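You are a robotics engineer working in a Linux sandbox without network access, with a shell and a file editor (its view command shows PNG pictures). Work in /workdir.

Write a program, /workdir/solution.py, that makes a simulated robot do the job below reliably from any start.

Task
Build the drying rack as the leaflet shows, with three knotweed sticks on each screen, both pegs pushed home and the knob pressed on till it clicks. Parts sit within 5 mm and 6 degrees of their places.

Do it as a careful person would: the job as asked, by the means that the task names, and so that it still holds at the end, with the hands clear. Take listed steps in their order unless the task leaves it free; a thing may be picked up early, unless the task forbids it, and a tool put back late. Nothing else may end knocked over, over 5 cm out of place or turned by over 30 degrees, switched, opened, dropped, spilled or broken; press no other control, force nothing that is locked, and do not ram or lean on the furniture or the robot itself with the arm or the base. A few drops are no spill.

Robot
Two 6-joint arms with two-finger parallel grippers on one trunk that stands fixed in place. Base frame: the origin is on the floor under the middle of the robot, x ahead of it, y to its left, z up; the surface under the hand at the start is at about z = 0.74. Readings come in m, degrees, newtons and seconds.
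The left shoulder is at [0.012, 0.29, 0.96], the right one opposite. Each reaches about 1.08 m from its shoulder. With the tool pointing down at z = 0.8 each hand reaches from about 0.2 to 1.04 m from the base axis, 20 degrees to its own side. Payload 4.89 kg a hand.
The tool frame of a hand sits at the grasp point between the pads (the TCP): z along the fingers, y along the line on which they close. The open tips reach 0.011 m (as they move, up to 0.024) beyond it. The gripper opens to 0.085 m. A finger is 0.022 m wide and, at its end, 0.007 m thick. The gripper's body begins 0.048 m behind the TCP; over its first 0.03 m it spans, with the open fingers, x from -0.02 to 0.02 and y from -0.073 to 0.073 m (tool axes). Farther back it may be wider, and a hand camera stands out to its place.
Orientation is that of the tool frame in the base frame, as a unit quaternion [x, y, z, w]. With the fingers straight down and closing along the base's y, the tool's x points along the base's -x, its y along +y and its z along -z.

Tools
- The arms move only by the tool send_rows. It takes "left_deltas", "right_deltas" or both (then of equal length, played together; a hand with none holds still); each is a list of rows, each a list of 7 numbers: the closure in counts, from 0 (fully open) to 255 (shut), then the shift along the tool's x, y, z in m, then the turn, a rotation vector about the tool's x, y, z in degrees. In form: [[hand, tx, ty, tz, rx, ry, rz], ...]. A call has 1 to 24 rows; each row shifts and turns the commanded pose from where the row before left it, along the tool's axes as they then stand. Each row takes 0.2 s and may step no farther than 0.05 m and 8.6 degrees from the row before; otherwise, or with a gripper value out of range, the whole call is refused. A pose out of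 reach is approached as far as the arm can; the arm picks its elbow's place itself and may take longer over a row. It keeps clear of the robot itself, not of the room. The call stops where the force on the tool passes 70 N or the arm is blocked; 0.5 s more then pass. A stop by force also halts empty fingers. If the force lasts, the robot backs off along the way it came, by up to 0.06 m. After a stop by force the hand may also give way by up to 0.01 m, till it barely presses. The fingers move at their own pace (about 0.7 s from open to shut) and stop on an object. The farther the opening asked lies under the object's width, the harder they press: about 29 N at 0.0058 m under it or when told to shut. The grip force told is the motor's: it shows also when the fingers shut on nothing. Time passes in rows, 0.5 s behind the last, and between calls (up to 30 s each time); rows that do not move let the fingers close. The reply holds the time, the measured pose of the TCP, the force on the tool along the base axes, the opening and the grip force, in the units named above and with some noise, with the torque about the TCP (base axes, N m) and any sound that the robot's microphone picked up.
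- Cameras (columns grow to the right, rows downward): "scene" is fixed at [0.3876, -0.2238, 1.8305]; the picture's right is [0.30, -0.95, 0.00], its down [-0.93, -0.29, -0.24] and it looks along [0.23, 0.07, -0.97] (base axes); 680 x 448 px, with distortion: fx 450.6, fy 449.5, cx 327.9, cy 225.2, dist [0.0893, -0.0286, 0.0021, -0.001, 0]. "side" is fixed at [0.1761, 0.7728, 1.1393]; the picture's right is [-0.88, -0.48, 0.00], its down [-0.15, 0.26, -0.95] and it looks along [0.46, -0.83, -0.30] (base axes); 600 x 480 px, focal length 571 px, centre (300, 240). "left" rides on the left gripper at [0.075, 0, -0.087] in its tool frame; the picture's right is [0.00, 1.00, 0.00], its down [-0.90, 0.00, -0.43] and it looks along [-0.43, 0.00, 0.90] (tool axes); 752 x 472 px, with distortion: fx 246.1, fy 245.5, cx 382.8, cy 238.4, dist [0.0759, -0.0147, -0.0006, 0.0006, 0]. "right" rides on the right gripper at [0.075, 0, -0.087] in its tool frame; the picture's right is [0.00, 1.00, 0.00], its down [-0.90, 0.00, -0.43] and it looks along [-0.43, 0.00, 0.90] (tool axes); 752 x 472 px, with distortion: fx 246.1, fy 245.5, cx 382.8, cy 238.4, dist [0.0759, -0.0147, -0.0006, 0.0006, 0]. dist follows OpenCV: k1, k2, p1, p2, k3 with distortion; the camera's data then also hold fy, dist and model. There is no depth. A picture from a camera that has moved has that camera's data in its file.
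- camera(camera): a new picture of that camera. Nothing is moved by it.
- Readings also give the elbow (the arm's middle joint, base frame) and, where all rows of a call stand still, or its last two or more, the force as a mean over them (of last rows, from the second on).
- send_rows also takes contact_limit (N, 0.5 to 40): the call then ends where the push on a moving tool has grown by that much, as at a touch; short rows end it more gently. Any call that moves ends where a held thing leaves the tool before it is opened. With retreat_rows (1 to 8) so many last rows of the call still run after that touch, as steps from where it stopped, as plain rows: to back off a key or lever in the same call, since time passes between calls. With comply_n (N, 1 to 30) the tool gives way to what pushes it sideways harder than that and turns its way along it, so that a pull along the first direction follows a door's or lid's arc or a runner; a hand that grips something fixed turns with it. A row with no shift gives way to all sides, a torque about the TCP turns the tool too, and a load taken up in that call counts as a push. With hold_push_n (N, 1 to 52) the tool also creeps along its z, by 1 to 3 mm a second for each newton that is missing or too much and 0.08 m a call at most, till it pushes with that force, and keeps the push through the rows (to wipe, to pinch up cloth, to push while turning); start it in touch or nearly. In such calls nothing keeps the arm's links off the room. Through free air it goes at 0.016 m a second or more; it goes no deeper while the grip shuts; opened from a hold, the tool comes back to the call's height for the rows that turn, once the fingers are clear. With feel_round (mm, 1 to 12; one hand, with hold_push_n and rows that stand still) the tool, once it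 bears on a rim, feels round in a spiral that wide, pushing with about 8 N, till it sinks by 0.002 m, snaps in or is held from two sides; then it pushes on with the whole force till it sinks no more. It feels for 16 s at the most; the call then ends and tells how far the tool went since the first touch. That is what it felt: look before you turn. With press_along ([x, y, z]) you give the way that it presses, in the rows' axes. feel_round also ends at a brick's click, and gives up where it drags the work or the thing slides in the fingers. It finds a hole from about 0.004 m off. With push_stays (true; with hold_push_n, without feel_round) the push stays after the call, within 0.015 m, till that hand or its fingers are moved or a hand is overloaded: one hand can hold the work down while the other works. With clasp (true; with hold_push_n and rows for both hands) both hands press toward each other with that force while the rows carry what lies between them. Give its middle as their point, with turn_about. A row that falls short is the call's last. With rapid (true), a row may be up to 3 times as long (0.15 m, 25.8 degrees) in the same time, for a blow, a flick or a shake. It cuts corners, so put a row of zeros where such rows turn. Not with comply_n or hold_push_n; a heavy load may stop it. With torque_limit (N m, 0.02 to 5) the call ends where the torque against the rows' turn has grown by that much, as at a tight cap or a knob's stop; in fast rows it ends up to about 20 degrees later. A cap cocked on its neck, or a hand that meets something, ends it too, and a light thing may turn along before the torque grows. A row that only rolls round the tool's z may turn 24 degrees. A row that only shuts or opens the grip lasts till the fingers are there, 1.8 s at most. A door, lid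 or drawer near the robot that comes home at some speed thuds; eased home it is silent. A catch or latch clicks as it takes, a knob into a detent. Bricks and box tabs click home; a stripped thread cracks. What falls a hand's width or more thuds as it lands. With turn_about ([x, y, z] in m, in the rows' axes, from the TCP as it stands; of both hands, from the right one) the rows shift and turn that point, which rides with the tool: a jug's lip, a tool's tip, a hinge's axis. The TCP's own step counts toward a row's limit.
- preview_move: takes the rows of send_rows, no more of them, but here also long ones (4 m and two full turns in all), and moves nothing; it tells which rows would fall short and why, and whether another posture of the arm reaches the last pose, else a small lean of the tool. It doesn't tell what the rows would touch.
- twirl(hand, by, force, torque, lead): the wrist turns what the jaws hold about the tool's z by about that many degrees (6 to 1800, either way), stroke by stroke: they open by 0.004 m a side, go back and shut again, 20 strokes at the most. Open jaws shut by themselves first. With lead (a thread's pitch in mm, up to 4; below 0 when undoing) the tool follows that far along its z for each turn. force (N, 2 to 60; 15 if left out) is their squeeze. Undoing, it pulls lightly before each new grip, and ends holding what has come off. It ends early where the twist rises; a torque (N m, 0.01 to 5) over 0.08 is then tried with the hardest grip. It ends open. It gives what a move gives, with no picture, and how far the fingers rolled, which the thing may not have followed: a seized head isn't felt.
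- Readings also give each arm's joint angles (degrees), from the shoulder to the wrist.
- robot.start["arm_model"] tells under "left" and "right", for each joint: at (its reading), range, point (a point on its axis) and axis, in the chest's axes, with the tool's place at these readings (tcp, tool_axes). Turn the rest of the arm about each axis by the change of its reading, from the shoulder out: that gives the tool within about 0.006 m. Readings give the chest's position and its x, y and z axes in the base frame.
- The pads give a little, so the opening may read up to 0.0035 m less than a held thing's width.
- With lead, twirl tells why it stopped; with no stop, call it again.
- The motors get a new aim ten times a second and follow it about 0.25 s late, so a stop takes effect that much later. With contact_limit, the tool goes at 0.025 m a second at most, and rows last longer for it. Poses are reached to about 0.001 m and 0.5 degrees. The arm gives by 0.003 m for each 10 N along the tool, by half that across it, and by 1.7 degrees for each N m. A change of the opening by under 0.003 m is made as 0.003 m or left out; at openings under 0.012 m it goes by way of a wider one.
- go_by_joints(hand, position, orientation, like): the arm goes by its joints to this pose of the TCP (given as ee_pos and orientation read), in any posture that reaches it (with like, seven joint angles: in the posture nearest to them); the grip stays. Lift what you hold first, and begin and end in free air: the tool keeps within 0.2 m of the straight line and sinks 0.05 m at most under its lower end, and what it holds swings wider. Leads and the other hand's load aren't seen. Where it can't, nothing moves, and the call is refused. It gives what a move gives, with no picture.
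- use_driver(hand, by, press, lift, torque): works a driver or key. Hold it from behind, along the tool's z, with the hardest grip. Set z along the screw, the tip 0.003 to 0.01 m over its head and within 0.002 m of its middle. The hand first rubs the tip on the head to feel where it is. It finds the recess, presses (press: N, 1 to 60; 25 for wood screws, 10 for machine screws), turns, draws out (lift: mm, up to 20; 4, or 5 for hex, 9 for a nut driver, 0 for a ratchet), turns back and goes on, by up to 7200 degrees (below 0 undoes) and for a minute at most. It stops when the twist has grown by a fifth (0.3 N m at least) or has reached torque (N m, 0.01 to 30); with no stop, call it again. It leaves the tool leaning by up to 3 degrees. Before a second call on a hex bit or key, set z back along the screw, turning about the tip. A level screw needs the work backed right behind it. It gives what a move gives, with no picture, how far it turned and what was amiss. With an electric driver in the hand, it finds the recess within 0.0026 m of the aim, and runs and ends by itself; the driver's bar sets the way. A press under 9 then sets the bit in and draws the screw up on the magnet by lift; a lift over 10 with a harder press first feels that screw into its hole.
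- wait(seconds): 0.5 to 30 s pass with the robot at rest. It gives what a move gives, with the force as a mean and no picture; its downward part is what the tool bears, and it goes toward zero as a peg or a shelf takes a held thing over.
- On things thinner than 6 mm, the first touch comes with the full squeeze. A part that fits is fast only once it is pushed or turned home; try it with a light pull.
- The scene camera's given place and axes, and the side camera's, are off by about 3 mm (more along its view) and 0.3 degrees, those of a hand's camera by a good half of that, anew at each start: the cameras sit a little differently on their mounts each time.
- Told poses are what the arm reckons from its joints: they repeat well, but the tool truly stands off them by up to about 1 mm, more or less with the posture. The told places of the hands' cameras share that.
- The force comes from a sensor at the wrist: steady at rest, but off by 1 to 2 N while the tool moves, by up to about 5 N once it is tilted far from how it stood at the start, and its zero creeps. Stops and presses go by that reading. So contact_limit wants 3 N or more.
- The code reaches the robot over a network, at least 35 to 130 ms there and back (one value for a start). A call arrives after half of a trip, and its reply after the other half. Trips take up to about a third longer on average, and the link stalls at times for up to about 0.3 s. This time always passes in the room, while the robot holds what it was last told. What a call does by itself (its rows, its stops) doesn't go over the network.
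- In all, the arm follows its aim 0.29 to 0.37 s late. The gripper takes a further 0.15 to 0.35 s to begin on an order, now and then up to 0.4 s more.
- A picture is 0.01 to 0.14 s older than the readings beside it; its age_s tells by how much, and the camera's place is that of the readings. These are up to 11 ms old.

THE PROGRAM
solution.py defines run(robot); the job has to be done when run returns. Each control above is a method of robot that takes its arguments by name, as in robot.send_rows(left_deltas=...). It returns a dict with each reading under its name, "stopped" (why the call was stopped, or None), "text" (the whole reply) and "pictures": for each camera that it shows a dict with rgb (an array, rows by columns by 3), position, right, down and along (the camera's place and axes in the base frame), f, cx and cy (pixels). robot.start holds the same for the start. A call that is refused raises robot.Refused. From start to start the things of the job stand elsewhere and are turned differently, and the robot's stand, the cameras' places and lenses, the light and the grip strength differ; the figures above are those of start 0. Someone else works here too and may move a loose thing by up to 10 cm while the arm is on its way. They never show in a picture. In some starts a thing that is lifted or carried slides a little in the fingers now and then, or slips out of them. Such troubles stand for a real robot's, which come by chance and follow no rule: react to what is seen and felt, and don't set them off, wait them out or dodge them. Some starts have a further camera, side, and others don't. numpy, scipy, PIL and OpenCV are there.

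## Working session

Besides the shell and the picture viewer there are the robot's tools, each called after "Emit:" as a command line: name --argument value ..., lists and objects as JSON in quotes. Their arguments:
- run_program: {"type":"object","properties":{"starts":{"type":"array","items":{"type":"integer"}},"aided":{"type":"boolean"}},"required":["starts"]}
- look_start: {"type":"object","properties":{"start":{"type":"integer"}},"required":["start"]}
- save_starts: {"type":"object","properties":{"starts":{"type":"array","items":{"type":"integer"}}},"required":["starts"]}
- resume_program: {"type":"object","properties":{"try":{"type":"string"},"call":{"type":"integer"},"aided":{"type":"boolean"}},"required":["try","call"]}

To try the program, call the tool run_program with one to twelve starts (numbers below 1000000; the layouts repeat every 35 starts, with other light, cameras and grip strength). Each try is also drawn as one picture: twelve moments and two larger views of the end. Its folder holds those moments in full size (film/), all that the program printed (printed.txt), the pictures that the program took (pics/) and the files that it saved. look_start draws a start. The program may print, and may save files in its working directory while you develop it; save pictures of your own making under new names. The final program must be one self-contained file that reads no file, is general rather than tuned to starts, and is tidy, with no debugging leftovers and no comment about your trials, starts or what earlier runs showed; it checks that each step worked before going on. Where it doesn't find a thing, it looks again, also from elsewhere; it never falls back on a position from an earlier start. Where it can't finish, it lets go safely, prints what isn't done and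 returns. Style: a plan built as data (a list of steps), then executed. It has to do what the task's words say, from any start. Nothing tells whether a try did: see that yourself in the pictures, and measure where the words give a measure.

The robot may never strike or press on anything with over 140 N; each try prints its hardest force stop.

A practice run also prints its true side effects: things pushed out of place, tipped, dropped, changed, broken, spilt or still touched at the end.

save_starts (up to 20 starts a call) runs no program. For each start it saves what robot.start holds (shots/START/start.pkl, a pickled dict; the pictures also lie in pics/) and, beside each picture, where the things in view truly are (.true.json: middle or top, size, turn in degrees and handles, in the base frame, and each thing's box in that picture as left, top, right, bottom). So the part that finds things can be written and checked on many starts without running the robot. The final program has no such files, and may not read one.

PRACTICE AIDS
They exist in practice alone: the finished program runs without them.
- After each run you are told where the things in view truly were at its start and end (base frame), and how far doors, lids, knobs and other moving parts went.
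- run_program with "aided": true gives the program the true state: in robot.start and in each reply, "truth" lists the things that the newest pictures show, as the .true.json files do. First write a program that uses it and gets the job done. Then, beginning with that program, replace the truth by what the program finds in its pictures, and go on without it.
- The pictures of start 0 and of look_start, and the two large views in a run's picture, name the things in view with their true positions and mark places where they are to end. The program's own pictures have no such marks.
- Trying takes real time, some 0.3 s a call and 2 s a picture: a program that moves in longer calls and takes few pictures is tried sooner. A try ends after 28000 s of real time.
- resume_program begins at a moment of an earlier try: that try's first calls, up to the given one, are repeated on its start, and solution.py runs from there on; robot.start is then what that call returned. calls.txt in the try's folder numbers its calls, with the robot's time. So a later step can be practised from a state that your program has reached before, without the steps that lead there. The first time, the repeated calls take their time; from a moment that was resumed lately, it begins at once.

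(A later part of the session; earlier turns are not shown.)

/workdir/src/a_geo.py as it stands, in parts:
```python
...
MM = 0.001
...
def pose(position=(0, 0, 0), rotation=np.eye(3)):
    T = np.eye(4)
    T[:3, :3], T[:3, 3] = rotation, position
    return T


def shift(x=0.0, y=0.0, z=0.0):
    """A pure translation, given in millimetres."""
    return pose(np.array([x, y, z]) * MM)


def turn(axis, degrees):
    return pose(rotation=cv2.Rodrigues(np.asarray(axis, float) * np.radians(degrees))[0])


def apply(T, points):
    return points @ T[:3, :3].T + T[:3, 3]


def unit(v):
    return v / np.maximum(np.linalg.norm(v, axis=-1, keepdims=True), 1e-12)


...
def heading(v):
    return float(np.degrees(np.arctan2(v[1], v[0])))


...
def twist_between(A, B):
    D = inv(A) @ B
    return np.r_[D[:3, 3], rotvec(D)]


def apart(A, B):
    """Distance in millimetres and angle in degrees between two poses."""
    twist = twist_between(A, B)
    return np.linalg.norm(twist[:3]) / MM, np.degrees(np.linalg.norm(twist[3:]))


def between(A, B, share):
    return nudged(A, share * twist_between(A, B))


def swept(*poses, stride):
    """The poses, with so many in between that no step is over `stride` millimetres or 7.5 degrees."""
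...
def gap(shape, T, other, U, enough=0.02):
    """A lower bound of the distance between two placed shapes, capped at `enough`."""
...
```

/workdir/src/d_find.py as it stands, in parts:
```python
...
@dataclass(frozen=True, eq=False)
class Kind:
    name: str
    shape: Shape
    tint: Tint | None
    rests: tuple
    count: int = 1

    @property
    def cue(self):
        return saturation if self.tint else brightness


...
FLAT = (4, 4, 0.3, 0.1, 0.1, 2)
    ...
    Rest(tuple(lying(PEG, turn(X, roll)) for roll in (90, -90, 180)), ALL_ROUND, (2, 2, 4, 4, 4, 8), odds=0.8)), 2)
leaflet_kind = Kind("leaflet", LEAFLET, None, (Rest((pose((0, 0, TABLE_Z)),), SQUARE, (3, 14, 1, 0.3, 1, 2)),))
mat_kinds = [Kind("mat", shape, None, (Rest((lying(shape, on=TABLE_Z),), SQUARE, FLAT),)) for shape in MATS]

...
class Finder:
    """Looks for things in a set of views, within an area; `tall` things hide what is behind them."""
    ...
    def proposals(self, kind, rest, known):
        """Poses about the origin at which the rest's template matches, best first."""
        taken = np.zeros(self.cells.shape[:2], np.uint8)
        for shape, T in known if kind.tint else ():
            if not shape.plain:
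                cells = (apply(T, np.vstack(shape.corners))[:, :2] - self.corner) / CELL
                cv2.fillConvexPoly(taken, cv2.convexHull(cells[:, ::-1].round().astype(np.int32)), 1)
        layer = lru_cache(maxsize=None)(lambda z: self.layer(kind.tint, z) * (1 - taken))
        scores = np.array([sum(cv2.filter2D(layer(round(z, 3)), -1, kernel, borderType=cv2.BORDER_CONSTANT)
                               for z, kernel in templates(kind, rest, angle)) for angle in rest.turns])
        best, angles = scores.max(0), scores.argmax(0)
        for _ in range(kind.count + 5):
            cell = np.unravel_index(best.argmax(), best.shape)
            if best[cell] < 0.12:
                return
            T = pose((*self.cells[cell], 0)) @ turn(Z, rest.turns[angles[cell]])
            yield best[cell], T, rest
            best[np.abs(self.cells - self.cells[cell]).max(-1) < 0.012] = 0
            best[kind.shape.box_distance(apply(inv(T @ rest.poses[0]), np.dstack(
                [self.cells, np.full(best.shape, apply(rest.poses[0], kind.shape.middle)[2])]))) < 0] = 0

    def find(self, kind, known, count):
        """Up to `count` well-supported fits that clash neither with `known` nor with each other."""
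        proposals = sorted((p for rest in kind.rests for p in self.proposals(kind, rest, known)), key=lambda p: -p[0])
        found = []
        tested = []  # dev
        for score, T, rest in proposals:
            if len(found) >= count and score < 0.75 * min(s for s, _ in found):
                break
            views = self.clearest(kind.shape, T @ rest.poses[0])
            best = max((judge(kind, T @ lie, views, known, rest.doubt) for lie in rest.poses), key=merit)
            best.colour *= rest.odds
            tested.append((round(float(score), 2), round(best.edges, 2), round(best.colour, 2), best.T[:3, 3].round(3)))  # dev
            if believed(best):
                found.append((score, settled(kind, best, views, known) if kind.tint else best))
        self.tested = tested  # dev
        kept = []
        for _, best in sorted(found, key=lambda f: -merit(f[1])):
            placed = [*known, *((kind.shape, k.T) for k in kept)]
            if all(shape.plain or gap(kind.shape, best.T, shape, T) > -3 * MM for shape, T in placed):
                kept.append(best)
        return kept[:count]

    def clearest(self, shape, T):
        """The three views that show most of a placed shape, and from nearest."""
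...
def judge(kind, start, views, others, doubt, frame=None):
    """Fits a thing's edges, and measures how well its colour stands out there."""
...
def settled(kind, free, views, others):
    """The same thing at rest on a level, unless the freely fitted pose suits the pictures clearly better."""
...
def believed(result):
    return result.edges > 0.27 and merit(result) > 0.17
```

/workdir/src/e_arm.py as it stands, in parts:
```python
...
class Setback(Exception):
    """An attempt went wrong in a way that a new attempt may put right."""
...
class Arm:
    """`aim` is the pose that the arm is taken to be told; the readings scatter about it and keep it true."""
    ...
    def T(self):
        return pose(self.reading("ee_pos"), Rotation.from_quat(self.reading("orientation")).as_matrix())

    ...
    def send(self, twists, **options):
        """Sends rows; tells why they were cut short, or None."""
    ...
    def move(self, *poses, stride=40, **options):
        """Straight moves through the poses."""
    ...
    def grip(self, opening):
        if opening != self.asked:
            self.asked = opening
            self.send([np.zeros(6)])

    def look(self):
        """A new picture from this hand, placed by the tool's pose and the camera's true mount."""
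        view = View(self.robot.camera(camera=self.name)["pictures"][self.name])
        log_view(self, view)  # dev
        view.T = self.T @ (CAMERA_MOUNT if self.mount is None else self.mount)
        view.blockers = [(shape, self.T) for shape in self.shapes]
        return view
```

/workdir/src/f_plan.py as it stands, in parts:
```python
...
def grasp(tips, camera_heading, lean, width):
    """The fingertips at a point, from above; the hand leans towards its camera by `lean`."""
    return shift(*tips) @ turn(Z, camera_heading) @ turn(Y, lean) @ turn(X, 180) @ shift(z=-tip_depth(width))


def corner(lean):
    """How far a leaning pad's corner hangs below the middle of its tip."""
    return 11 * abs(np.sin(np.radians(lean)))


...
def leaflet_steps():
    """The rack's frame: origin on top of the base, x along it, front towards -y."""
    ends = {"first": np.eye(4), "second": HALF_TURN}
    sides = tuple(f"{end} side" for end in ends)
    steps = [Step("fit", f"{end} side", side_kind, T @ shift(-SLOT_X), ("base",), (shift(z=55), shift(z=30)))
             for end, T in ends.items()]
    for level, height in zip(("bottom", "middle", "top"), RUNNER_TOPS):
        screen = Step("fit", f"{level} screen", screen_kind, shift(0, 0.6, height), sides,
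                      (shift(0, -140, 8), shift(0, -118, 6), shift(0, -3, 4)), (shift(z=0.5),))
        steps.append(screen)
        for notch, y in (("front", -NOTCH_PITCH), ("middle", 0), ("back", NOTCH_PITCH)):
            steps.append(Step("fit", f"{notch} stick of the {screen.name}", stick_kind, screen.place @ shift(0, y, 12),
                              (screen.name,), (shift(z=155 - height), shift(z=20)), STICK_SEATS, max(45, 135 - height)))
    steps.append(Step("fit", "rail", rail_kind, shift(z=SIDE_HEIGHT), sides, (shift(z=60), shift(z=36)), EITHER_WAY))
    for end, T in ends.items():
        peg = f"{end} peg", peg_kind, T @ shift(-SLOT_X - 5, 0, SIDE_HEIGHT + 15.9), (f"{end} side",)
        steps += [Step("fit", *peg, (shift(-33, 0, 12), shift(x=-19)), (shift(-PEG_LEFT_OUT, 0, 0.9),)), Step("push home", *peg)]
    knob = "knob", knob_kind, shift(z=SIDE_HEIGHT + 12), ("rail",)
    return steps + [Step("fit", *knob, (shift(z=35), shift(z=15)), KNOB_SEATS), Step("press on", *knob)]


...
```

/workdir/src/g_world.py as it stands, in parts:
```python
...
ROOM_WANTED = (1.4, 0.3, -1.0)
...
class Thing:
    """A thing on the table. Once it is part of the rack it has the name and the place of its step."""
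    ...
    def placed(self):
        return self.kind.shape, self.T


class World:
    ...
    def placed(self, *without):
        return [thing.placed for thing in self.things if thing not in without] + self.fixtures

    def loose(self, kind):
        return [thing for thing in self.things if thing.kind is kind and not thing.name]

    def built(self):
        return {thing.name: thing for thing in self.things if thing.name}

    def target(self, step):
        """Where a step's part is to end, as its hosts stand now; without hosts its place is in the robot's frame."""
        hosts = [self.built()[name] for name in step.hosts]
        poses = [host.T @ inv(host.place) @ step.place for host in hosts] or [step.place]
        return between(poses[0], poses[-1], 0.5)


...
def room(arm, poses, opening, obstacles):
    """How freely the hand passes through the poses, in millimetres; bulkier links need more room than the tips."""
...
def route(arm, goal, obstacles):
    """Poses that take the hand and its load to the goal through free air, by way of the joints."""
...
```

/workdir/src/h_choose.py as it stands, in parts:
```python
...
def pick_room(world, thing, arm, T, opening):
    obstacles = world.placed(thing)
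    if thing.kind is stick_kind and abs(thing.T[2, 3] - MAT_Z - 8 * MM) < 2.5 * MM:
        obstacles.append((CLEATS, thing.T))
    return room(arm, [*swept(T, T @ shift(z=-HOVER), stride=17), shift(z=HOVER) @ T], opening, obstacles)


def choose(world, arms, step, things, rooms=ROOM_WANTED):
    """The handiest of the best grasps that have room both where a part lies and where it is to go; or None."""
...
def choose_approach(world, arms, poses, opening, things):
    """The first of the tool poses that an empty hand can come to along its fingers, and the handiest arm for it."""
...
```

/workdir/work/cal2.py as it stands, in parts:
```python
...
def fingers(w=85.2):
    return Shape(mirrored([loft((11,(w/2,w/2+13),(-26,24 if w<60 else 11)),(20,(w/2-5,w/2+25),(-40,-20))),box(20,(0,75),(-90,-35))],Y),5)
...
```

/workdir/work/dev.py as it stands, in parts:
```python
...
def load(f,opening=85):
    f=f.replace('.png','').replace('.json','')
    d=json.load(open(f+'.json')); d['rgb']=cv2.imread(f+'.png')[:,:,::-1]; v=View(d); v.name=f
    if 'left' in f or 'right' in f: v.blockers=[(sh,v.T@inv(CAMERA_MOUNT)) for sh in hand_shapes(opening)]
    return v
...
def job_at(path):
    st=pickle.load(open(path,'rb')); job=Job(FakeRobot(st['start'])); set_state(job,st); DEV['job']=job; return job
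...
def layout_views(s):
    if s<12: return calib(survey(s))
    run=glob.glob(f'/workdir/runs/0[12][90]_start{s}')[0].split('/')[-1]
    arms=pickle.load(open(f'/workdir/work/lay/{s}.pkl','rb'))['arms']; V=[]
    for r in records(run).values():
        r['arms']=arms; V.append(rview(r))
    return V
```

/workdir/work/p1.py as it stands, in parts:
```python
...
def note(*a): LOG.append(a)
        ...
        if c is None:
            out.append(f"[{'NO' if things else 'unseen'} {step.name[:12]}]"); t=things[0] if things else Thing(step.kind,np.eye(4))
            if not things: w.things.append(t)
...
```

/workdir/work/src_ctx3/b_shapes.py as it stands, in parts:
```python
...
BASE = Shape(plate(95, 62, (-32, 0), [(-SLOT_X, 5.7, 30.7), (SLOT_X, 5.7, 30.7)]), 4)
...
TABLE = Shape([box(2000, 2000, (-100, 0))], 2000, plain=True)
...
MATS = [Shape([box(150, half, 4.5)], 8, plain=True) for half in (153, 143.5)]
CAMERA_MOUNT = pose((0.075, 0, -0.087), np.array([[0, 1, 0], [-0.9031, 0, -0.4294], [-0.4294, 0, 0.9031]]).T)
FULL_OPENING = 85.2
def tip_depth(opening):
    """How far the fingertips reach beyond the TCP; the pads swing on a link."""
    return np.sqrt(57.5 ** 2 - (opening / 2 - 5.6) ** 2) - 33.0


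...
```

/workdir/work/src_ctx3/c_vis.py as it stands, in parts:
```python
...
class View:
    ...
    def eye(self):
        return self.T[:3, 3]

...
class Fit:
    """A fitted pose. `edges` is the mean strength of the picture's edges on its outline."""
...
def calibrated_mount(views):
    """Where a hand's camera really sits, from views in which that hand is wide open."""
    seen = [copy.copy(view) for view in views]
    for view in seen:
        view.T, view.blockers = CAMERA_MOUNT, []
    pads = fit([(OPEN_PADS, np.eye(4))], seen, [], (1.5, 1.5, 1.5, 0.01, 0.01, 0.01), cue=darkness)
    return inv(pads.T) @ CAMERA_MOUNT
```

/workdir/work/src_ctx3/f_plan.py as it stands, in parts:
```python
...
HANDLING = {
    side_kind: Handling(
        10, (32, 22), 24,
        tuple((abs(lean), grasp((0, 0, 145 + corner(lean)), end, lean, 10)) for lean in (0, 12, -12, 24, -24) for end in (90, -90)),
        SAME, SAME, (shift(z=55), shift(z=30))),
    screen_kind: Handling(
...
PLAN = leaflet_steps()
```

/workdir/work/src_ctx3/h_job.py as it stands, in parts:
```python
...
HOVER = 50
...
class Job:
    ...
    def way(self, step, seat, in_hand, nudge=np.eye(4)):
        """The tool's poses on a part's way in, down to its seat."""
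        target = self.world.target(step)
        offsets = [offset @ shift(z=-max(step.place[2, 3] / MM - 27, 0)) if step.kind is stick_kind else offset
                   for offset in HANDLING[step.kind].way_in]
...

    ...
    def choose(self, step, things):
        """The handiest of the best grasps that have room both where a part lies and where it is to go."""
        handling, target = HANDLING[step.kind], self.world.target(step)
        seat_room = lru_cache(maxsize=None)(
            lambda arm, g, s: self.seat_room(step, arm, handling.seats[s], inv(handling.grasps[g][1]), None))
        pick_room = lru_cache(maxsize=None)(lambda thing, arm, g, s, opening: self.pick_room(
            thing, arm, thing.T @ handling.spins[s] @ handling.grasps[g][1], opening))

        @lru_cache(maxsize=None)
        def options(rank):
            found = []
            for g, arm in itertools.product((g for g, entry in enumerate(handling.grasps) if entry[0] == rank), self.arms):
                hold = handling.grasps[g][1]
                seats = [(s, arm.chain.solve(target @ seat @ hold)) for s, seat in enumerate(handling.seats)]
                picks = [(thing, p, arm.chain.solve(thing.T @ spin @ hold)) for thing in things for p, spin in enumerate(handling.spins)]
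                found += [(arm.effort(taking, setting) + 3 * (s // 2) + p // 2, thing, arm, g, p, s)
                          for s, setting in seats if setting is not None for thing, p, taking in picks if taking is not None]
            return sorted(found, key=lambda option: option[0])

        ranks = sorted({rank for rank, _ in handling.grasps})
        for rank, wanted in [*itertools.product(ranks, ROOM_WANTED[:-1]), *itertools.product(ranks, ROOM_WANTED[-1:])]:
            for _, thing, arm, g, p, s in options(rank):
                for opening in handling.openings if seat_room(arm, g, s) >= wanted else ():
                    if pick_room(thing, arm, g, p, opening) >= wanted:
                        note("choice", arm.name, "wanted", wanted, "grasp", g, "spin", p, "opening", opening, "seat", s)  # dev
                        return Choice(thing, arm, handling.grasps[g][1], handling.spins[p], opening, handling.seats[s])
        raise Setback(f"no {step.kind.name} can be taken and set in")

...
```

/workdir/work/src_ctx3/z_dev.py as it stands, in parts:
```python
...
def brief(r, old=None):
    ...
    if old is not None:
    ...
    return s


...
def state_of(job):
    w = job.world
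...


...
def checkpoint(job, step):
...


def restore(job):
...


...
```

```bash
cat /tmp/a.txt /tmp/b.txt | cut -c1-200
```

```text
0 r1 r0 r0 r0 r0~ r0 r0 r0 r0 r0 l0 r0 r0 r0 r0 l0 r1 l3! 40s
1 r1 r0 l3! l0 [ROUTE False] r0~ r0 [NO middle scree] r0 r0 r0 [NO top screen] r0 r0 [unseen back stick o] r0 [NO first peg] [NO second peg] [NO knob] 41s
2 r0 [unseen second side] r0 r0 r0~ r0 r0 r0 r0 r0 r0 r0 r0~ [unseen back stick o] r0 l0 r0 [NO knob] 37s
3 r1 r0 r0 r0 r0~ r0 r0 r0 r0 r0 l0 l0 l0 l0 r0 r0 r0~ r0 43s
4 r1 r0 r0 [ROUTE True] r0 r0~ [ROUTE True] r0 [NO middle scree] r0 r0 r0 [NO top screen] r0~ r0 r8! r0 [NO first peg] [NO second peg] [NO knob] 39s
5 r1 r0 r0 r0 r0~ r0 l0 r0 r0 r0 l0 l0 r0 r0~ r0 r0 r11! r3 34s
6 r1 r0 r0 r0 r0~ r0 r0 r0 r0 r0 l0 r0 r0 r0 r0 l0 [NO second peg] l3 33s
7 r1 r0 l0 r0 r0~ r0 l0 r0 r0 r0 r1 r0 r0 r0 r0 r0 r0 l3 30s
8 r0 r1 l2 l0 l0~ r0 l2 r0 r0 r0 l2 r0 r0 r0 r0 r10 l0 l3 28s
9 r1 r0 r0 r0 r0~ r0 r0 r0 r0 r0~ l0 r0~ r0~ r0 r0 l0 l0 l3 33s
10 r1 r0 r0 r0 r0~ r0 r0 r0 r0 r0 r0 r0 r0 l0~ l0 l0 r0 l4! 36s
11 r1 r0 r0 r0 r0~ r0 r0 r0 r0 r0 r0 r0 r0 r0 r0 l0 r0 r3 29s
12 r1 r0 r0 r0 r0~ r0 r0 r0 r0 r0 l0 l0 r0 r0 r0 l0 l17! l4 29s
13 r0 r1 r0 r0 r0~ r0 r0 r0 r0 r0 r3 r0 [NO middle stick] [NO back stick o] r0 l0 r4 r3 37s
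14 r3 r0 r0 r0 r0~ r0 l0 l0 l0 l0 l2 r0 r0 [NO back stick o] r0 l0 l16 l0 34s
15 r1 r0 r0 r0 r0~ r0 l0 l0 l0 r0 r0~ r0~ r0 r2! r0 l0 l0 l4 34s
16 r0 r1 l0 l0 l0~ r0 l0 r0 r0 r0 [unseen top screen] r0 r0 r0 r0 r16 l6 l4 30s
18 r0 r1 [NO bottom scree] r0 r0~ r0 [NO middle scree] r0 r0 r0 [NO top screen] r0 r0 r2 r0 [NO first peg] [NO second peg] l8 [ROUTE True] 41s
19 r1 r0 l0 r0 r0~ r0 l0 r0 r0 r0 l0 r0~ r0~ r0 r0 l0 r0 [NO knob] 38s
20 r1 r0 r0 r0 r0~ r0 r0 r0 r0 r0 r0 r0~ r0 r0~ r0 l0 r0 [NO knob] 41s
21 r0 r1 r0 r0 r0~ r0 l0 r0 r0 r0 r0 r0 r0~ r0 r0 r8 r0 l4 37s
22 r0 r1 l1 l0 l0~ r0 l2 r0 r0 r0 l3 r0 r0 r0 r0 r0 l0 l0 36s
23 r1 r0 r0 r0 r0~ r0 r0 r0 r0 r0 r0 r0 r0 r0 r0 r0 r0 r3 30s
24 r1 r0 l0 l0 l0~ r0 l0 r0 r0 r0 l1 r0 r0 r0~ r0 r0 r2 r4 30s
25 r0 r1 l0 l0 l0~ r0 l2 r0 r0 r0 l3~ r0 r0 r2 r0 r2 l0 l4 31s
26 r1 r0 [NO bottom scree] r0 r0~ r0 [NO middle scree] r0 r0 r0 [NO top screen] r0~ r0 r8! r0 r0 [NO second peg] r4 30s
27 r1 r0 r0 [ROUTE True] r0 r0~ r0 [NO middle scree] r0 r0 r0 [NO top screen] r0~ r0~ r0 r0 [NO first peg] [NO second peg] l7! 37s
28 r0 r8! [NO bottom scree] r0 r0~ r0 [NO middle scree] r0~ [NO middle stick] [NO back stick o] [NO top screen] [NO front stick ] [NO middle stick] [NO back stick o] [NO rail] r0 r0 r4 65s
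29 r1 r0 r0 r0 r0~ r0 r0 r0 r0 r0 r0 r0 r0 r8~ r0 l0 r0~ l4 40s
30 r1 r0 r0 r0 r0~ r0 r0 r0 r0 r0 [ROUTE False] l0 l0~ l0~ l0 r0 r0 r4 r0 32s
31 r0 r8! [ROUTE True] [NO bottom scree] r0 r0~ r8~ [NO middle scree] r2 [NO middle stick] [NO back stick o] [NO top screen] [NO front stick ] [NO middle stick] [NO back stick o] [NO rail] r0 r2~ r0 6
32 r1 r0 r0 r0 r0~ r0 r0 r0 r0 r0 r0 r0~ r0~ r0 r0 r0 r0 r0 33s
```

```bash
cd /workdir && sleep 60; tail -n2 /tmp/a.txt /tmp/b.txt | cut -c1-200; cat > work/l1.py <<'E'
exec(open('/workdir/work/dev.py').read())
os.chdir('/tmp')
for s in range(35):
    job=job_at(f'/workdir/work/lay/{s}.pkl'); w=job.world
    L=w.loose(leaflet_kind)[0]; B=w.built()['base']; M=[w.loose(k)[0].T if w.loose(k) else np.eye(4) for k in mat_kinds]
    rel=lambda T:(apply(inv(L.T),T[:3,3])[:2]*1000).round().astype(int).tolist()
    print(s,'leaf',(L.T[:2,3]*1000).round().astype(int).tolist(),round(heading(L.T[:,0])),'base',rel(B.T),round(heading(-B.T[:,1])),'mats',rel(M[0]),rel(M[1]),'gap',round(gap(*L.placed,*B.placed,0.2)*1000))
E
python work/l1.py
```

```text
==> /tmp/a.txt <==
16 r0 r1 l0 l0 l0~ r0 l0 r0 r0 r0 [unseen top screen] r0 r0 r0 r0 r16 l6 l4 30s
17 r1 r0 l0 l0 r0~ r0 l0 r0 r0 r0 l2 r0 r0 [NO back stick o] r0 l0 r8 r0 32s

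==> /tmp/b.txt <==
33 r1 r0 r0 r0 r0~ r0 r0 r0 r0 r0 r0 l0 l0~ l0 r0 r1~ r14~ r3 35s
34 r1 r0 l0 l0 l0~ l0 l0 r0 r0 r0~ r0 r0 r2 l2 r0 l0 l11~ l4 36s
0 leaf [863, -60] 0 base [-122, 6] 174 mats [-203, 286] [-202, -274] gap 47
1 leaf [411, 99] 0 base [263, -244] 96 mats [199, -543] [199, -533] gap 93
2 leaf [845, -145] 4 base [-202, 72] 177 mats [-203, 345] [-251, -223] gap 122
3 leaf [789, -28] 0 base [-115, -41] -178 mats [-186, -323] [-186, -314] gap 47
4 leaf [460, 380] 0 base [299, -389] 176 mats [201, -656] [201, -664] gap 147
5 leaf [824, -33] 6 base [-148, -14] 178 mats [-266, -294] [-265, -284] gap 65
6 leaf [866, -74] 4 base [-94, 32] 178 mats [-205, -273] [-204, -264] gap 21
7 leaf [819, -122] 3 base [-166, -49] 69 mats [-201, 260] [-224, -301] gap 43
8 leaf [937, -41] 0 base [-184, -4] 82 mats [-228, 314] [-225, -245] gap 73
9 leaf [863, -10] 0 base [-167, 0] 171 mats [-195, 284] [-203, -276] gap 81
10 leaf [760, 4] 1 base [-88, 2] 177 mats [-198, 273] [-200, -299] gap 18
11 leaf [829, -189] -6 base [-145, 15] 180 mats [-200, -295] [-201, -286] gap 69
12 leaf [913, -50] 3 base [-98, -11] -176 mats [-190, 284] [-190, 294] gap 33
13 leaf [815, -9] 0 base [-150, -25] 116 mats [-204, 286] [-203, -292] gap 30
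14 leaf [936, -44] 0 base [-117, 17] -176 mats [-203, 325] [-242, -251] gap 46
15 leaf [663, -160] 0 base [-142, 10] 172 mats [-213, -278] [-213, -287] gap 61
16 leaf [937, -107] 3 base [-181, 17] 96 mats [-219, 334] [-238, -218] gap 79
17 leaf [920, -153] 3 base [-138, 16] -177 mats [-201, 295] [-224, -270] gap 74
18 leaf [460, 213] 0 base [258, -374] 114 mats [195, -101] [200, -649] gap 135
19 leaf [864, -208] 0 base [-100, -4] 179 mats [-215, 290] [-205, -277] gap 36
20 leaf [812, -134] 0 base [-138, -25] 170 mats [-199, 257] [-206, -306] gap 54
21 leaf [863, -139] -2 base [-145, -42] 87 mats [-202, 233] [-196, -302] gap 48
22 leaf [845, -146] -2 base [-183, 51] 76 mats [-248, 311] [-234, -252] gap 66
23 leaf [825, -159] 3 base [-136, 70] -179 mats [-187, 347] [-228, -214] gap 68
24 leaf [871, -196] -1 base [-140, 38] -178 mats [-211, 313] [-206, -244] gap 69
25 leaf [871, -155] 0 base [-137, 58] 86 mats [-211, 330] [-210, -230] gap 36
26 leaf [310, 126] 0 base [281, -336] 176 mats [181, -612] [181, -621] gap 132
27 leaf [460, 255] 0 base [295, -359] 178 mats [207, -78] [193, -647] gap 140
28 leaf [359, -272] 0 base [275, 163] 180 mats [201, -103] [201, -113] gap 123
29 leaf [841, -144] 2 base [-155, 39] -180 mats [-218, 338] [-252, -247] gap 88
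30 leaf [899, -93] -2 base [-165, 28] 180 mats [-245, 309] [-230, -251] gap 97
31 leaf [362, -469] 0 base [275, 260] -180 mats [201, -8] [200, -17] gap 124
32 leaf [758, -107] -1 base [-93, -2] 176 mats [-183, 274] [-206, -299] gap 25
33 leaf [719, -159] 1 base [-127, -2] 150 mats [-199, 288] [-215, -274] gap 20
34 leaf [788, -137] -4 base [-156, 15] 180 mats [-253, 293] [-193, -279] gap 81
```

```bash
cd /workdir && python - <<'E'
p='src/d_find.py'; s=open(p).read()
def rep(a,b):
    global s
    assert a in s, a
    s=s.replace(a,b)
rep('''class Kind:
    name: str''','''class Kind:
    """Things without a tint are pale and told apart by `bearing`: the way in which they lie from the base."""
    name: str''')
rep('''    count: int = 1

''','''    count: int = 1
    bearing: float | None = None

''')
rep('''(3, 14, 1, 0.3, 1, 2)),))''','''(3, 14, 1, 0.3, 1, 2)),), bearing=0)''')
rep('''SQUARE, FLAT),)) for shape in MATS]''','''SQUARE, FLAT),), bearing=bearing)
             for shape, bearing in zip(MATS, (100, -100))]''')
rep('''        best, angles = scores.max(0), scores.argmax(0)
''','''        best, angles = scores.max(0), scores.argmax(0)
        for T in (T for shape, T in known if shape is BASE and kind.bearing is not None):
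            best *= unit(self.cells - T[:2, 3]) @ turn(Z, kind.bearing)[:2, 0] > 0.6
''')
open(p,'w').write(s)
E
cat > work/mk.py <<'E'
exec(open('/workdir/work/dev.py').read())
os.chdir('/tmp')
for s in map(int,sys.argv[1:]):
    job=job_at(f'/workdir/work/lay/{s}.pkl'); V=layout_views(s); w=job.world; o=[]
    F=Finder(V,[t.placed for t in w.things if t.kind is side_kind]); B=w.built()['base']
    w.things=[t for t in w.things if t.kind.tint]
    for k in (leaflet_kind,*mat_kinds):
        f=F.find(k,w.placed(),1); w.things+=[Thing(k,r.T) for r in f]
        o.append([f"e{r.edges:.2f} c{r.colour:.2f} {((r.T[:2,3]-B.T[:2,3])*1000).round().astype(int).tolist()} {heading(r.T[:,0]):.0f}" for r in f] or F.tested[:3])
    st=pickle.load(open(f'/workdir/work/lay/{s}.pkl','rb')); st['things']=state_of(job)['things']; pickle.dump(st,open(f'/workdir/work/lay/{s}.pkl','wb'))
    print(s,*o)
E
cat > work/both.sh <<'E'
#!/bin/bash
# both.sh script [layouts...] : runs on two cores
export OMP_NUM_THREADS=1 OPENBLAS_NUM_THREADS=1; sc=$1; shift; L=(${@:-$(seq 0 34)}); n=$(( (${#L[@]}+1)/2 ))
(python /workdir/work/$sc ${L[@]:0:$n} > /tmp/a.txt 2>&1 & python /workdir/work/$sc ${L[@]:$n} > /tmp/b.txt 2>&1; wait); cat /tmp/a.txt /tmp/b.txt | cut -c1-${W:-200}
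E
chmod +x work/both.sh; work/both.sh mk.py
```

```text
0 ['e0.87 c0.79 [121, -6] 0'] ['e0.75 c0.98 [-81, 278] -0'] ['e0.74 c0.95 [-80, -282] 0']
1 ['e0.78 c0.81 [180, -50] 4'] ['e0.71 c0.92 [-70, 258] -1'] ['e0.68 c0.93 [-64, -290] -0']
2 ['e0.91 c0.80 [206, -57] 4'] ['e0.72 c0.94 [-21, 273] -0'] ['e0.68 c0.82 [-28, -297] 0']
3 ['e0.79 c0.76 [115, 41] -0'] ['e0.69 c0.92 [-57, 284] -2'] ['e0.71 c0.92 [-73, -273] 2']
4 ['e0.76 c0.75 [107, 44] -5'] ['e0.65 c0.93 [-97, 284] -0'] ['e0.74 c0.92 [-98, -276] 0']
5 ['e0.82 c0.75 [146, 28] 6'] ['e0.77 c0.93 [-69, 287] -0'] ['e0.77 c0.93 [-90, -281] -2']
6 ['e0.83 c0.75 [96, -25] 4'] ['e0.69 c0.94 [-111, 275] -0'] ['e0.71 c0.92 [-90, -303] 2']
7 ['e0.90 c0.78 [164, 57] 3'] ['e0.78 c0.95 [-51, 307] -1'] ['e0.71 c0.91 [-44, -255] 0']
8 ['e0.91 c0.75 [183, 2] -0'] ['e0.68 c0.97 [-43, 318] 0'] ['e0.77 c0.94 [-43, -241] 0']
9 ['e0.92 c0.71 [167, 0] 0'] ['e0.73 c0.93 [-28, 284] 3'] ['e0.82 c0.92 [-35, -276] 0']
10 ['e0.88 c0.79 [88, -1] 1'] ['e0.77 c0.89 [-113, 270] -0'] ['e0.76 c0.86 [-109, -302] 1']
11 ['e0.91 c0.73 [143, -29] -6'] [(1.34, 0.69, 0.94, array([0.63 , 0.116, 0.744]))] ['e0.68 c0.94 [-84, -294] -2']
12 ['e0.90 c0.78 [98, 16] 3'] ['e0.76 c0.97 [-106, 291] 0'] ['e0.59 c0.92 [-129, -279] 1']
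13 ['e0.83 c0.75 [150, 26] 0'] ['e0.64 c0.91 [-54, 312] 0'] [(1.24, 0.68, 0.87, array([ 0.613, -0.302,  0.744]))]
14 ['e0.90 c0.81 [117, -17] -0'] ['e0.72 c0.97 [-85, 309] 1'] ['e0.63 c0.91 [-126, -268] 4']
15 ['e0.72 c0.84 [142, -9] 0'] ['e0.78 c0.89 [-61, 276] 0'] ['e0.77 c0.94 [-71, -297] -3']
16 ['e0.85 c0.83 [182, -8] 3'] ['e0.65 c0.88 [-52, 315] 1'] ['e0.63 c0.84 [-46, -237] -0']
17 ['e0.86 c0.79 [138, -9] 3'] ['e0.74 c0.97 [-77, 276] -1'] ['e0.76 c0.94 [-72, -290] 0']
18 ['e0.88 c0.76 [140, 14] 3'] ['e0.76 c0.95 [-64, 273] -2'] ['e0.67 c0.92 [-58, -275] 0']
19 ['e0.89 c0.80 [100, 5] 0'] ['e0.72 c0.96 [-116, 294] 1'] ['e0.68 c0.92 [-104, -272] 0']
20 ['e0.85 c0.80 [138, 24] -0'] ['e0.68 c0.93 [-60, 282] 0'] ['e0.66 c0.92 [-68, -281] -1']
21 ['e0.85 c0.76 [146, 38] -2'] ['e0.70 c0.94 [-49, 276] -4'] ['e0.72 c0.91 [-58, -258] 0']
22 ['e0.82 c0.83 [181, -58] -2'] ['e0.76 c0.97 [-55, 263] 0'] ['e0.69 c0.93 [-63, -301] -1']
23 ['e0.87 c0.83 [139, -62] 3'] ['e0.72 c0.77 [-66, 274] 3'] ['e0.68 c0.91 [-76, -288] -0']
24 ['e0.87 c0.75 [139, -41] -1'] ['e0.78 c0.95 [-67, 276] -1'] ['e0.65 c0.92 [-71, -281] 0']
25 ['e0.88 c0.74 [137, -57] -0'] ['e0.76 c0.96 [-75, 272] -0'] ['e0.68 c0.91 [-72, -288] 0']
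26 ['e0.79 c0.82 [146, -24] -1'] ['e0.72 c0.90 [-81, 284] -0'] ['e0.78 c0.91 [-100, -285] -0']
27 ['e0.91 c0.80 [108, 9] 1'] ['e0.73 c0.98 [-88, 281] 0'] ['e0.68 c0.91 [-101, -288] -0']
28 ['e0.78 c0.78 [129, 16] 1'] ['e0.70 c0.95 [-79, 268] -1'] ['e0.73 c0.94 [-75, -275] -0']
29 ['e0.86 c0.79 [157, -34] 2'] ['e0.76 c0.97 [-73, 296] 0'] ['e0.68 c0.93 [-87, -290] -2']
30 ['e0.91 c0.78 [164, -33] -2'] ['e0.78 c0.91 [-71, 285] -1'] [(1.31, 0.63, 0.9, array([ 0.66 , -0.336,  0.744]))]
31 ['e0.63 c0.79 [133, -45] -2'] ['e0.61 c0.91 [-69, 282] -4'] ['e0.78 c0.94 [-75, -276] 0']
32 ['e0.79 c0.80 [93, 1] -1'] ['e0.68 c0.95 [-86, 278] -2'] ['e0.75 c0.91 [-117, -295] -3']
33 ['e0.67 c0.82 [127, 5] 1'] ['e0.78 c0.93 [-79, 288] 2'] ['e0.77 c0.93 [-81, -274] -0']
34 ['e0.80 c0.81 [154, -27] -4'] ['e0.68 c0.90 [-75, 285] -0'] ['e0.71 c0.92 [-60, -290] -1']
```

```bash
cd /workdir && python - <<'E'
p='src/d_find.py'; s=open(p).read()
a='''            if all(shape.plain or gap(kind.shape, best.T, shape, T) > -3 * MM for shape, T in placed):'''
assert a in s
s=s.replace(a,'''            if kind.shape.plain or all(shape.plain or gap(kind.shape, best.T, shape, T) > -3 * MM for shape, T in placed):''')
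open(p,'w').write(s)
p='work/p1.py'; s=open(p).read()
s=s.replace('''            out.append(f"[{'NO' if''','''            if things: pickle.dump(dict(state_of(job),start=pickle.load(open(f'/workdir/work/lay/{s}.pkl','rb'))['start']),open(f'/tmp/no_{s}_{step.name.replace(" ","_")}.pkl','wb'))
            out.append(f"[{'NO' if''')
open(p,'w').write(s)
E
work/both.sh mk.py 11 13 30; rm -f /tmp/no_*; nohup work/both.sh p1.py > /tmp/p1.txt 2>&1 &
```

```text
11 ['e0.91 c0.73 [143, -29] -6'] ['e0.69 c0.94 [-56, 276] 1'] ['e0.68 c0.94 [-84, -294] -2']
13 ['e0.83 c0.75 [150, 26] 0'] ['e0.64 c0.91 [-54, 312] 0'] ['e0.68 c0.87 [-52, -267] 0']
30 ['e0.91 c0.78 [164, -33] -2'] ['e0.78 c0.91 [-71, 285] -1'] ['e0.63 c0.90 [-75, -276] -0']
```

```bash
cd /workdir && mkdir -p work/new && cat > work/new/i_look.py <<'E'


# ---------------------------------------------------------------------------
# Getting about and looking
# ---------------------------------------------------------------------------

DOWN = turn(Y, 180)
PARKING = {"left": pose((0.36, 0.62, 1.10)) @ DOWN, "right": pose((0.36, -0.70, 1.10)) @ DOWN}
STATIONS = {"left": ((0.44, 0.32), (0.74, 0.32), (0.70, 0.03)),
            "right": ((0.42, -0.60), (0.74, -0.58), (0.76, -0.26), (0.44, -0.18))}
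STATION_CHANGES = (((0, 0, 0), 0), ((0.07, 0.08, 0.03), 60), ((-0.05, -0.07, -0.02), -60))
UNSEEN = (TABLE, pose((0, 0, 1.0)))
SURVEYED = (side_kind, base_kind, leaflet_kind, *mat_kinds, rail_kind, screen_kind, stick_kind, knob_kind, holder_kind, peg_kind)
NEEDED = (base_kind, leaflet_kind, *HANDLING)


class Scout:
    """Moves the arms through free air and keeps the picture of the world up to date."""

    def __init__(self, robot):
        self.arms = [Arm(robot, name) for name in ("left", "right")]
        self.world = World()
        self.surveys = 0
        self.stale = True

    def travel(self, arm, goal):
        for other in self.arms:
            if other is not arm:
                self.park(other)
        self.go(arm, goal)

    def park(self, arm):
        if apart(arm.T, PARKING[arm.name])[0] > 20:
            self.go(arm, PARKING[arm.name])

    def go(self, arm, goal):
        obstacles = self.world.placed(arm.load) + ([] if self.surveys else [UNSEEN])
        stopped = arm.move(*route(arm, goal, obstacles), stride=45)
        if stopped:
            self.stale = True
            raise Setback(f"stopped on the way ({stopped})")

    def lose(self, thing):
        self.world.things.remove(thing)
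        self.stale = True

    def missing(self, kinds):
        return [kind for kind in kinds if self.world.count(kind) < kind.count]

    def survey(self):
        """Looks over the whole table, each time from other places, and brings the world up to date."""
        offset, swing = STATION_CHANGES[self.surveys % len(STATION_CHANGES)]
        views = []
        for arm in (arm for arm in self.arms if not arm.load):
            own = []
            for x, y in STATIONS[arm.name]:
                station = pose(np.add((x, y, 1.08), offset)) @ turn(Z, swing) @ DOWN
                if not self.surveys or room(arm, [station], FULL_OPENING, self.world.placed()) > 0:
                    self.travel(arm, station)
                    arm.grip(FULL_OPENING)
                    own.append(arm.look())
            if arm.mount is None:
                arm.mount = calibrated_mount(own)
                for view in own:
                    view.T = view.T @ inv(CAMERA_MOUNT) @ arm.mount
            views += own
        self.surveys += 1
        self.stale = False
        self.review(views)
        self.discover(views)

    def review(self, views):
        """Forgets the loose things, and an empty base, that are no longer where they were."""
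        world, finder = self.world, Finder(views, self.world.tall())
        for thing in list(world.things):
            if thing.kind in (base_kind, *HANDLING) and thing not in (arm.load for arm in self.arms):
                if not thing.name or len(world.built()) == 1:
                    result = self.refit(thing, finder.clearest(*thing.placed), (1.5, 1.5, 1, 1, 1, 1.5))
                    if result.count > 30 and not believed(result):
                        world.things.remove(thing)

    def discover(self, views):
        world, finder = self.world, Finder(views, self.world.tall())
        for kind in self.missing(SURVEYED):
            for found in finder.find(kind, world.placed(), kind.count - world.count(kind)):
                note("found", kind.name, brief(found))  # dev
                world.add(kind, found.T, first=self.surveys == 1)
            if kind is side_kind:
                finder = Finder(views, world.tall())

    def refit(self, thing, views, doubt, frame=None):
        others = self.world.placed(thing, *(arm.load for arm in self.arms))
        result = judge(thing.kind, thing.T, views, others, doubt, frame)
        note("refit", thing.name or thing.kind.name, brief(result, thing.T))  # dev
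        return result

    def sight_loose(self, thing, view):
        """Refits a part that is about to be taken."""
        result = self.refit(thing, [view], (2.5, 2.5, 2, 1.5, 1.5, 3))
        if not believed(result):
            self.lose(thing)
            raise Setback(f"the {thing.kind.name} is not where it was")
        thing.T = settled(thing.kind, result, [view], self.world.placed(thing)).T
        note("settled", brief(Fit(thing.T), result.T))  # dev

    def sight_rack(self, view, hosts, *ignored):
        """Refits the rack as a whole, standing level on the table, then the parts that are to take the next one."""
        built = self.world.built()
        self.world.move_rack(level(built["base"].T))
        frame = [thing for thing in built.values() if thing.kind in (base_kind, side_kind, rail_kind)]
        others = self.world.placed(*frame, *ignored)
        result = fit([thing.placed for thing in frame], [view], others, (2, 2, 0.4, 0.1, 0.1, 1))
        note("rack", brief(result, frame[0].T))  # dev
        if result.count < 50:
            return
        if result.edges < 0.25:
            self.stale = True
            raise Setback("the rack is not where it was")
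        self.world.move_rack(result.T)
        for host in (built[name] for name in hosts if name != "base"):
            result = self.refit(host, [view], HANDLING[host.kind].play, host.T)
            if believed(result):
                host.T = result.T

    def sight_load(self, arm, view):
        """Finds how the part sits in the fingers: it can only slide and swing between the pads."""
        thing = arm.load
        thing.T = arm.T @ arm.in_hand
        pads = arm.T @ shift(z=tip_depth(arm.opening) - 8)
        firm, slid = (self.refit(thing, [view], (loose, 0.3, loose, 0.3, loose, 0.3), pads) for loose in (1.2, 5))
        result = slid if slid.edges > firm.edges + 0.03 else firm
        if believed(result):
            thing.T, arm.in_hand = result.T, inv(arm.T) @ result.T
        view.blockers.append(thing.placed)
E
cat > work/new/j_job.py <<'E'


# ---------------------------------------------------------------------------
# Carrying out the plan
# ---------------------------------------------------------------------------

SQUEEZE = 6.5
ATTEMPTS = 7
HEAD_AND_TENON = 25.2
KNOB_TOP = 27.4
PRESS_FORCES = (25, 40, 50)


class Job(Scout):
    def __init__(self, robot):
        super().__init__(robot)
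        self.refused = robot.Refused
        self.carrying = None
        self.setbacks = Counter()
        self.actions = {"fit": self.fit, "push home": self.push_home, "press on": self.press_on}

    def undone(self, plan):
        built = self.world.built()
        return [step for step in plan if step.name not in built or step.action not in built[step.name].done]

    def carry_out(self, plan):
        """Always works on the first step that is not done, so one that comes undone is done again."""
        while self.undone(plan):
            step = self.undone(plan)[0]
            checkpoint(self, step)  # dev
            try:
                self.catch_up(step)
                self.actions[step.action](step)
            except (Setback, self.refused) as setback:
                print(f"{step}: {setback}")
                note("SETBACK", step, setback)  # dev
                self.setbacks[step] += 1
                self.safely(self.back_off)
                if self.setbacks[step] == ATTEMPTS:
                    return

    def safely(self, action, *arguments):
        try:
            action(*arguments)
        except (Setback, self.refused) as setback:
            print(setback)
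            note("UNSAFE", setback)  # dev

    def finish(self):
        self.safely(self.put_back)
        for arm in self.arms:
            self.safely(self.park, arm)

    def catch_up(self, step):
        """Looks round till nothing is missing; a small part that stays hidden may wait till its turn."""
        if self.carrying and not (self.stale and self.carrying.step is step):
            self.put_back()
        wanted = step.action == "fit" and not self.world.loose(step.kind)
        for _ in STATION_CHANGES if self.stale or wanted else ():
            self.survey()
            if not self.missing(NEEDED):
                break
        if "base" not in self.world.built() or step.action == "fit" and not self.world.loose(step.kind):
            raise Setback(f"no {step.kind.name if self.world.built() else 'base'} was found")

    def back_off(self):
        """Withdraws a hand that has stopped at its work, and gives up a part that has left its fingers."""
        for arm in self.arms:
            if arm.load and not arm.holds():
                self.lose(arm.load)
                arm.load = self.carrying = None
            if arm.load:
                arm.move(*arm.way_back, contact_limit=10)
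            elif arm.depth:
                arm.move(arm.T @ shift(z=-arm.depth))
            arm.way_back, arm.depth = [], 0

    # Taking a part and setting it down

    def fit(self, step):
        choice = self.carrying or self.take(self.pick(step))
        self.set_in(step, choice)
        self.check(step, choice.thing, choice.arm)

    def pick(self, step):
        """A way to do the step; a part that lies in the rack is taken before any other."""
        things = self.world.loose(step.kind)
        things = [thing for thing in things if self.world.in_rack(thing)] or things
        choice = choose(self.world, self.arms, step, things)
        if choice is None:
            raise Setback(f"no {step.kind.name} can be taken and set in")
        return choice

    def take(self, choice):
        thing, arm, handling = choice.thing, choice.arm, HANDLING[choice.thing.kind]
        thing.spoilt[arm, choice.grasp, choice.spin] += 1
        arm.grip(choice.opening)
        self.travel(arm, choice.taking @ shift(z=-HOVER))
        self.sight_loose(thing, arm.look())
        if pick_room(self.world, thing, arm, choice.taking, choice.opening) < min(ROOM_WANTED) - 1:
            raise Setback(f"the fingers have no room at the {thing.kind.name}")
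        arm.advance(choice.taking)
        arm.grip(handling.width - SQUEEZE)
        if abs(arm.opening - handling.width) > 3.5:
            arm.grip(choice.opening)
            raise Setback(f"the {thing.kind.name} was not gripped")
        arm.load, arm.in_hand, arm.held_at = thing, inv(choice.hold), arm.opening
        choice.origin = arm.T @ arm.in_hand
        self.carrying = choice
        return choice

    def set_in(self, step, choice):
        """Brings the part to its seat, looking on the way and trying a little aside where it is blocked."""
        arm, world = choice.arm, self.world

        def poses():
            return way(world, step, choice.seat, arm.in_hand)

        def observe():
            view = arm.look()
            self.sight_load(arm, view)
            if step.hosts:
                self.sight_rack(view, step.hosts, choice.thing)
            choice.seat = best_seat(world, step, arm, choice.seat)

        rest = rest_of(poses(), arm.T) if arm.depth else None
        if not (rest and self.seat(step, arm, rest)):
            if arm.depth:
                arm.move(*(arm.way_back or [shift(z=HOVER) @ arm.T]))
            arm.way_back, arm.depth = [], 0
            self.travel(arm, poses()[0])
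            observe()
            for nudge in step.nudges:
                arm.way_back, arm.depth = poses()[:1], step.way_out
                arm.move(poses()[1])
                observe()
                *ahead, last = poses()[1:]
                ahead = [pose(world.target(step)[:3, :3] @ nudge) @ T for T in ahead]
                arm.move(ahead[0])
                if self.seat(step, arm, [*ahead, last]):
                    break
            else:
                raise Setback(f"the {step.kind.name} does not go in")
        self.let_go(arm, step.way_out)

    def seat(self, step, arm, poses):
        """Moves gently through the poses, slowest where the part enters; tells whether it got to the last."""
        arm.way_back, arm.depth = way(self.world, step, self.carrying.seat, arm.in_hand)[-2::-1], step.way_out
        mouth = between(poses[0], poses[1], min(1, 8 / max(apart(*poses[:2])[0], 1)))
        arm.move(*swept(poses[0], mouth, stride=2.1)[1:], *poses[1:], contact_limit=step.push)
        note("seated", (twist_between(poses[-1], arm.T) * 1000).round(1))  # dev
        return apart(arm.T, poses[-1])[0] < step.short

    def let_go(self, arm, way_out):
        arm.load.T, release = arm.T @ arm.in_hand, HANDLING[arm.load.kind].release
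        arm.load = self.carrying = None
        arm.grip(release)
        arm.move(arm.T @ shift(z=-way_out))
        arm.way_back, arm.depth = [], 0

    def put_back(self):
        """Returns the part in hand to where it was taken."""
        if self.carrying:
            arm = self.carrying.arm
            goal = self.carrying.origin @ inv(arm.in_hand)
            if apart(arm.T, goal)[0] > 5:
                self.travel(arm, shift(z=HOVER) @ goal)
                arm.move(goal, contact_limit=5)
            self.let_go(arm, HOVER)

    def check(self, step, thing, arm):
        """Looks whether the part is in its place, if need be from further off; only then is the step done."""
        for last in (False, True):
            view = arm.look()
            self.sight_rack(view, step.hosts, thing)
            thing.T = target = self.world.target(step)
            result = self.refit(thing, [view], np.array(step.leeway) / 2, target)
            error = twist_between(target, result.T) / np.repeat([MM, np.radians(1)], 3)
            note("check", step, believed(result), error.round(1))  # dev
            if believed(result) and (np.abs(error) < step.leeway).all():
                thing.name, thing.place = step.name, step.place
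                thing.done.add(step.action)
                return
            if not last:
                self.travel(arm, vantage(self.world, arm, thing))
        thing.T, thing.name, thing.done = result.T, "", set()
        if not believed(result):
            self.lose(thing)
        raise Setback(f"the {step.kind.name} is not in its place")

    # Making parts fast

    def come_to(self, step, holds, opening):
        """Brings an empty hand to the first possible of the `holds`, given in the frame of the step's place."""
        thing = self.world.built()[step.name]
        arm, hold = choose_approach(self.world, self.arms, self.world.target(step), holds, opening, thing)
        arm.grip(opening)
        self.travel(arm, self.world.target(step) @ hold @ shift(z=-HOVER))
        self.sight_rack(arm.look(), step.hosts)
        return thing, arm, self.world.target(step) @ hold

    def push_home(self, step):
        """Pinches the peg's head against the tenon, so that the push does not rack the sides."""
        holds = [grasp((-2.6, 0, 5.3 + 0.36 * corner(lean)), side, lean, HEAD_AND_TENON)
                 for lean in (0, 12, -12, 24, -24) for side in (90, -90)]
        peg, arm, goal = self.come_to(step, holds, 74)
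        arm.advance(goal)
        arm.grip(HEAD_AND_TENON - SQUEEZE)
        pinched = arm.opening
        note("pinched", pinched)  # dev
        arm.grip(50)
        self.back_off()
        if pinched > HEAD_AND_TENON + 1.5:
            raise Setback("the peg has not gone home")
        self.check(step, peg, arm)

    def press_on(self, step):
        """Presses the knob with the shut fingertips, harder each time, till it clicks."""
        holds = [grasp((0, 0, KNOB_TOP + corner(lean)), side, lean, 0)
                 for lean in (0, 12, -12) for side in (90, -90, 45, -45, 135, -135, 0, 180)]
        knob, arm, goal = self.come_to(step, holds, 0)
        arm.depth = HOVER
        arm.move(goal @ shift(z=-15), goal @ shift(z=2), contact_limit=5)
        for force in PRESS_FORCES:
            if not arm.clicks:
                arm.send([np.zeros(6)] * 12, hold_push_n=force)
        self.back_off()
        arm.grip(50)
        self.check(step, knob, arm)


def run(robot):
    job = Job(robot)
    restore(job)  # dev
    job.carry_out(PLAN)
    job.finish()
    undone = job.undone(PLAN)
    print("Not done: " + "; ".join(map(str, undone)) if undone else "The drying rack is built.")
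E
sleep 420; cat /tmp/p1.txt /tmp/a.txt /tmp/b.txt | cut -c1-200 | sort -n -u
```

```text
0 r1 r0 r0 r0 r0~ r0 r0 r0 r0 r0 l0 l0~ l0~ l0 r0 l0 r1 l3! 32s
1 r1 r0 r0 r0 r0~ r0 r0 r0 r0 r0 l1 r0 r0 [unseen back stick o] r0 l4 [NO second peg] r3 32s
2 r0 [unseen second side] r0 r0 r0~ r0 r0 r0 r0 r0 r0 r0 r0~ [unseen back stick o] r0 l0 r0 [NO knob] 30s
3 r1 r0 r0 r0 r0~ r0 r0 r0 r0 r0 l0 l0 l0 l0 r0 r0~ l3~ l0 34s
4 r1 r0 r0 r0 r0~ r0 r0 r0 r0 r0 l0 l0~ l0 r8! r0 l0 [NO second peg] [NO knob] 31s
5 r1 r0 r0 r0 r0~ r0 l0 r0 r0 r0 l0 l0 r0 r0~ r0 r0 r11! r3 32s
6 r1 r0 r0 r0 r0~ r0 r0 r0 r0 r0 l0 r0 r0 r0 r0 l0 [NO second peg] l3 32s
7 r1 r0 l0 r0 r0~ r0 l0 r0 r0 r0 r1 r0 r0 r0 r0 r0 r0 l3 29s
8 r0 r1 l2 l0 l0~ r0 l2 r0 r0 r0 l2 r0 r0 r0 r0 r10 l0 l3 27s
9 r1 r0 r0 r0 r0~ r0 r0 r0 r0 r0~ l0 r0~ r0~ r0 r0 l0 l0 l3 32s
10 r1 r0 r0 r0 r0~ r0 r0 r0 r0 r0 r0 r0 r0 l0~ l0 l0 r0 l4! 35s
11 r1 r0 r0 r0 r0~ r0 r0 r0 r0 r0 r0 r0 r0 r0 r0 l0 r0 r3 29s
12 r1 r0 r0 r0 r0~ r0 r0 r0 r0 r0 l0 l0 r0 r0 r0 l0 l17! l4 29s
13 r0 r1 r0 r0 r0~ r0 r0 r0 r0 r0 r3 r0 [NO middle stick] [NO back stick o] r0 l0 r4 r3 36s
14 r3 r0 r0 r0 r0~ r0 l0 l0 l0 l0 l2 r0 r0 [NO back stick o] r0 l0 l16 l0 34s
15 r1 r0 r0 r0 r0~ r0 l0 l0 l0 r0 r0~ r0~ r0 r2! r0 l0 l0 l4 33s
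18 r0 r1 r0 r0 r0~ r0 r0 r0 r0~ r0 r0 r0 r0 r2 r0 r0 l0 l0 31s
19 r1 r0 l0 r0 r0~ r0 l0 r0 r0 r0 l0 r0~ r0~ r0 r0 l0 r0 [NO knob] 32s
20 r1 r0 r0 r0 r0~ r0 r0 r0 r0 r0 r0 r0 r0 r0~ r0 l0 r0 [NO knob] 33s
21 r0 r1 r0 r0 r0~ r0 l0 r0 r0 r0 r0 r0 r0~ r0 r0 r8 r0 l4 30s
22 r0 r1 l1 l0 l0~ r0 l2 r0 r0 r0 l3 r0 r0 r0 r0 r0 l0 l0 29s
23 r1 r0 r0 r0 r0~ r0 r0 r0 r0 r0 r0 r0 r0 r0 r0 r0 r0 r3 29s
24 r1 r0 l0 l0 l0~ r0 l0 r0 r0 r0 l1 r0 r0 r0~ r0 r0 r2 r4 28s
25 r0 r1 l0 l0 l0~ l0 l2 l0 l0 [ROUTE True] r0 l3~ r0 r0 r2 r0 r2 l0 l4 30s
26 r1 r0 r0 r0 r0~ r0 r0 r0 r0 r0 r0 r0 r0~ r0 r0 r0 r2 r0 32s
27 r1 r0 r0 r0 r0~ r0 r0 r0 r0 r0 l0 r0 r0 r0 r0 l0 r0 r3 34s
28 r1 r0 r0 r0 r0~ r0 r3 r0 r0 r0 [NO top screen] r0 r0 r0~ r0 r0 r0 r3 35s
29 r1 r0 r0 r0 r0~ r0 r0 r0 r0 r0 r0 r0 r0 r8~ r0 l0 r0~ l4 40s
30 r1 r0 r0 r0 r0~ r0 r0 r0 r0 r0 [ROUTE False] l0 l0~ l0~ l0 r0 r0 r4 r0 31s
31 r1 r0 l0 l0 r0~ r0 l0 r0 r0 r0 l0 r0~ r0 [NO back stick o] r0 r0 r2~ r0 32s
32 r1 r0 r0 r0 r0~ r0 r0 r0 r0 r0 r0 r0 r0~ r0 r0 r0 r0 r0 32s
33 r1 r0 r0 r0 r0~ r0 r0 r0 r0 r0 r0 l0 l0~ l0 r0 r1~ l16~ r3 33s
```

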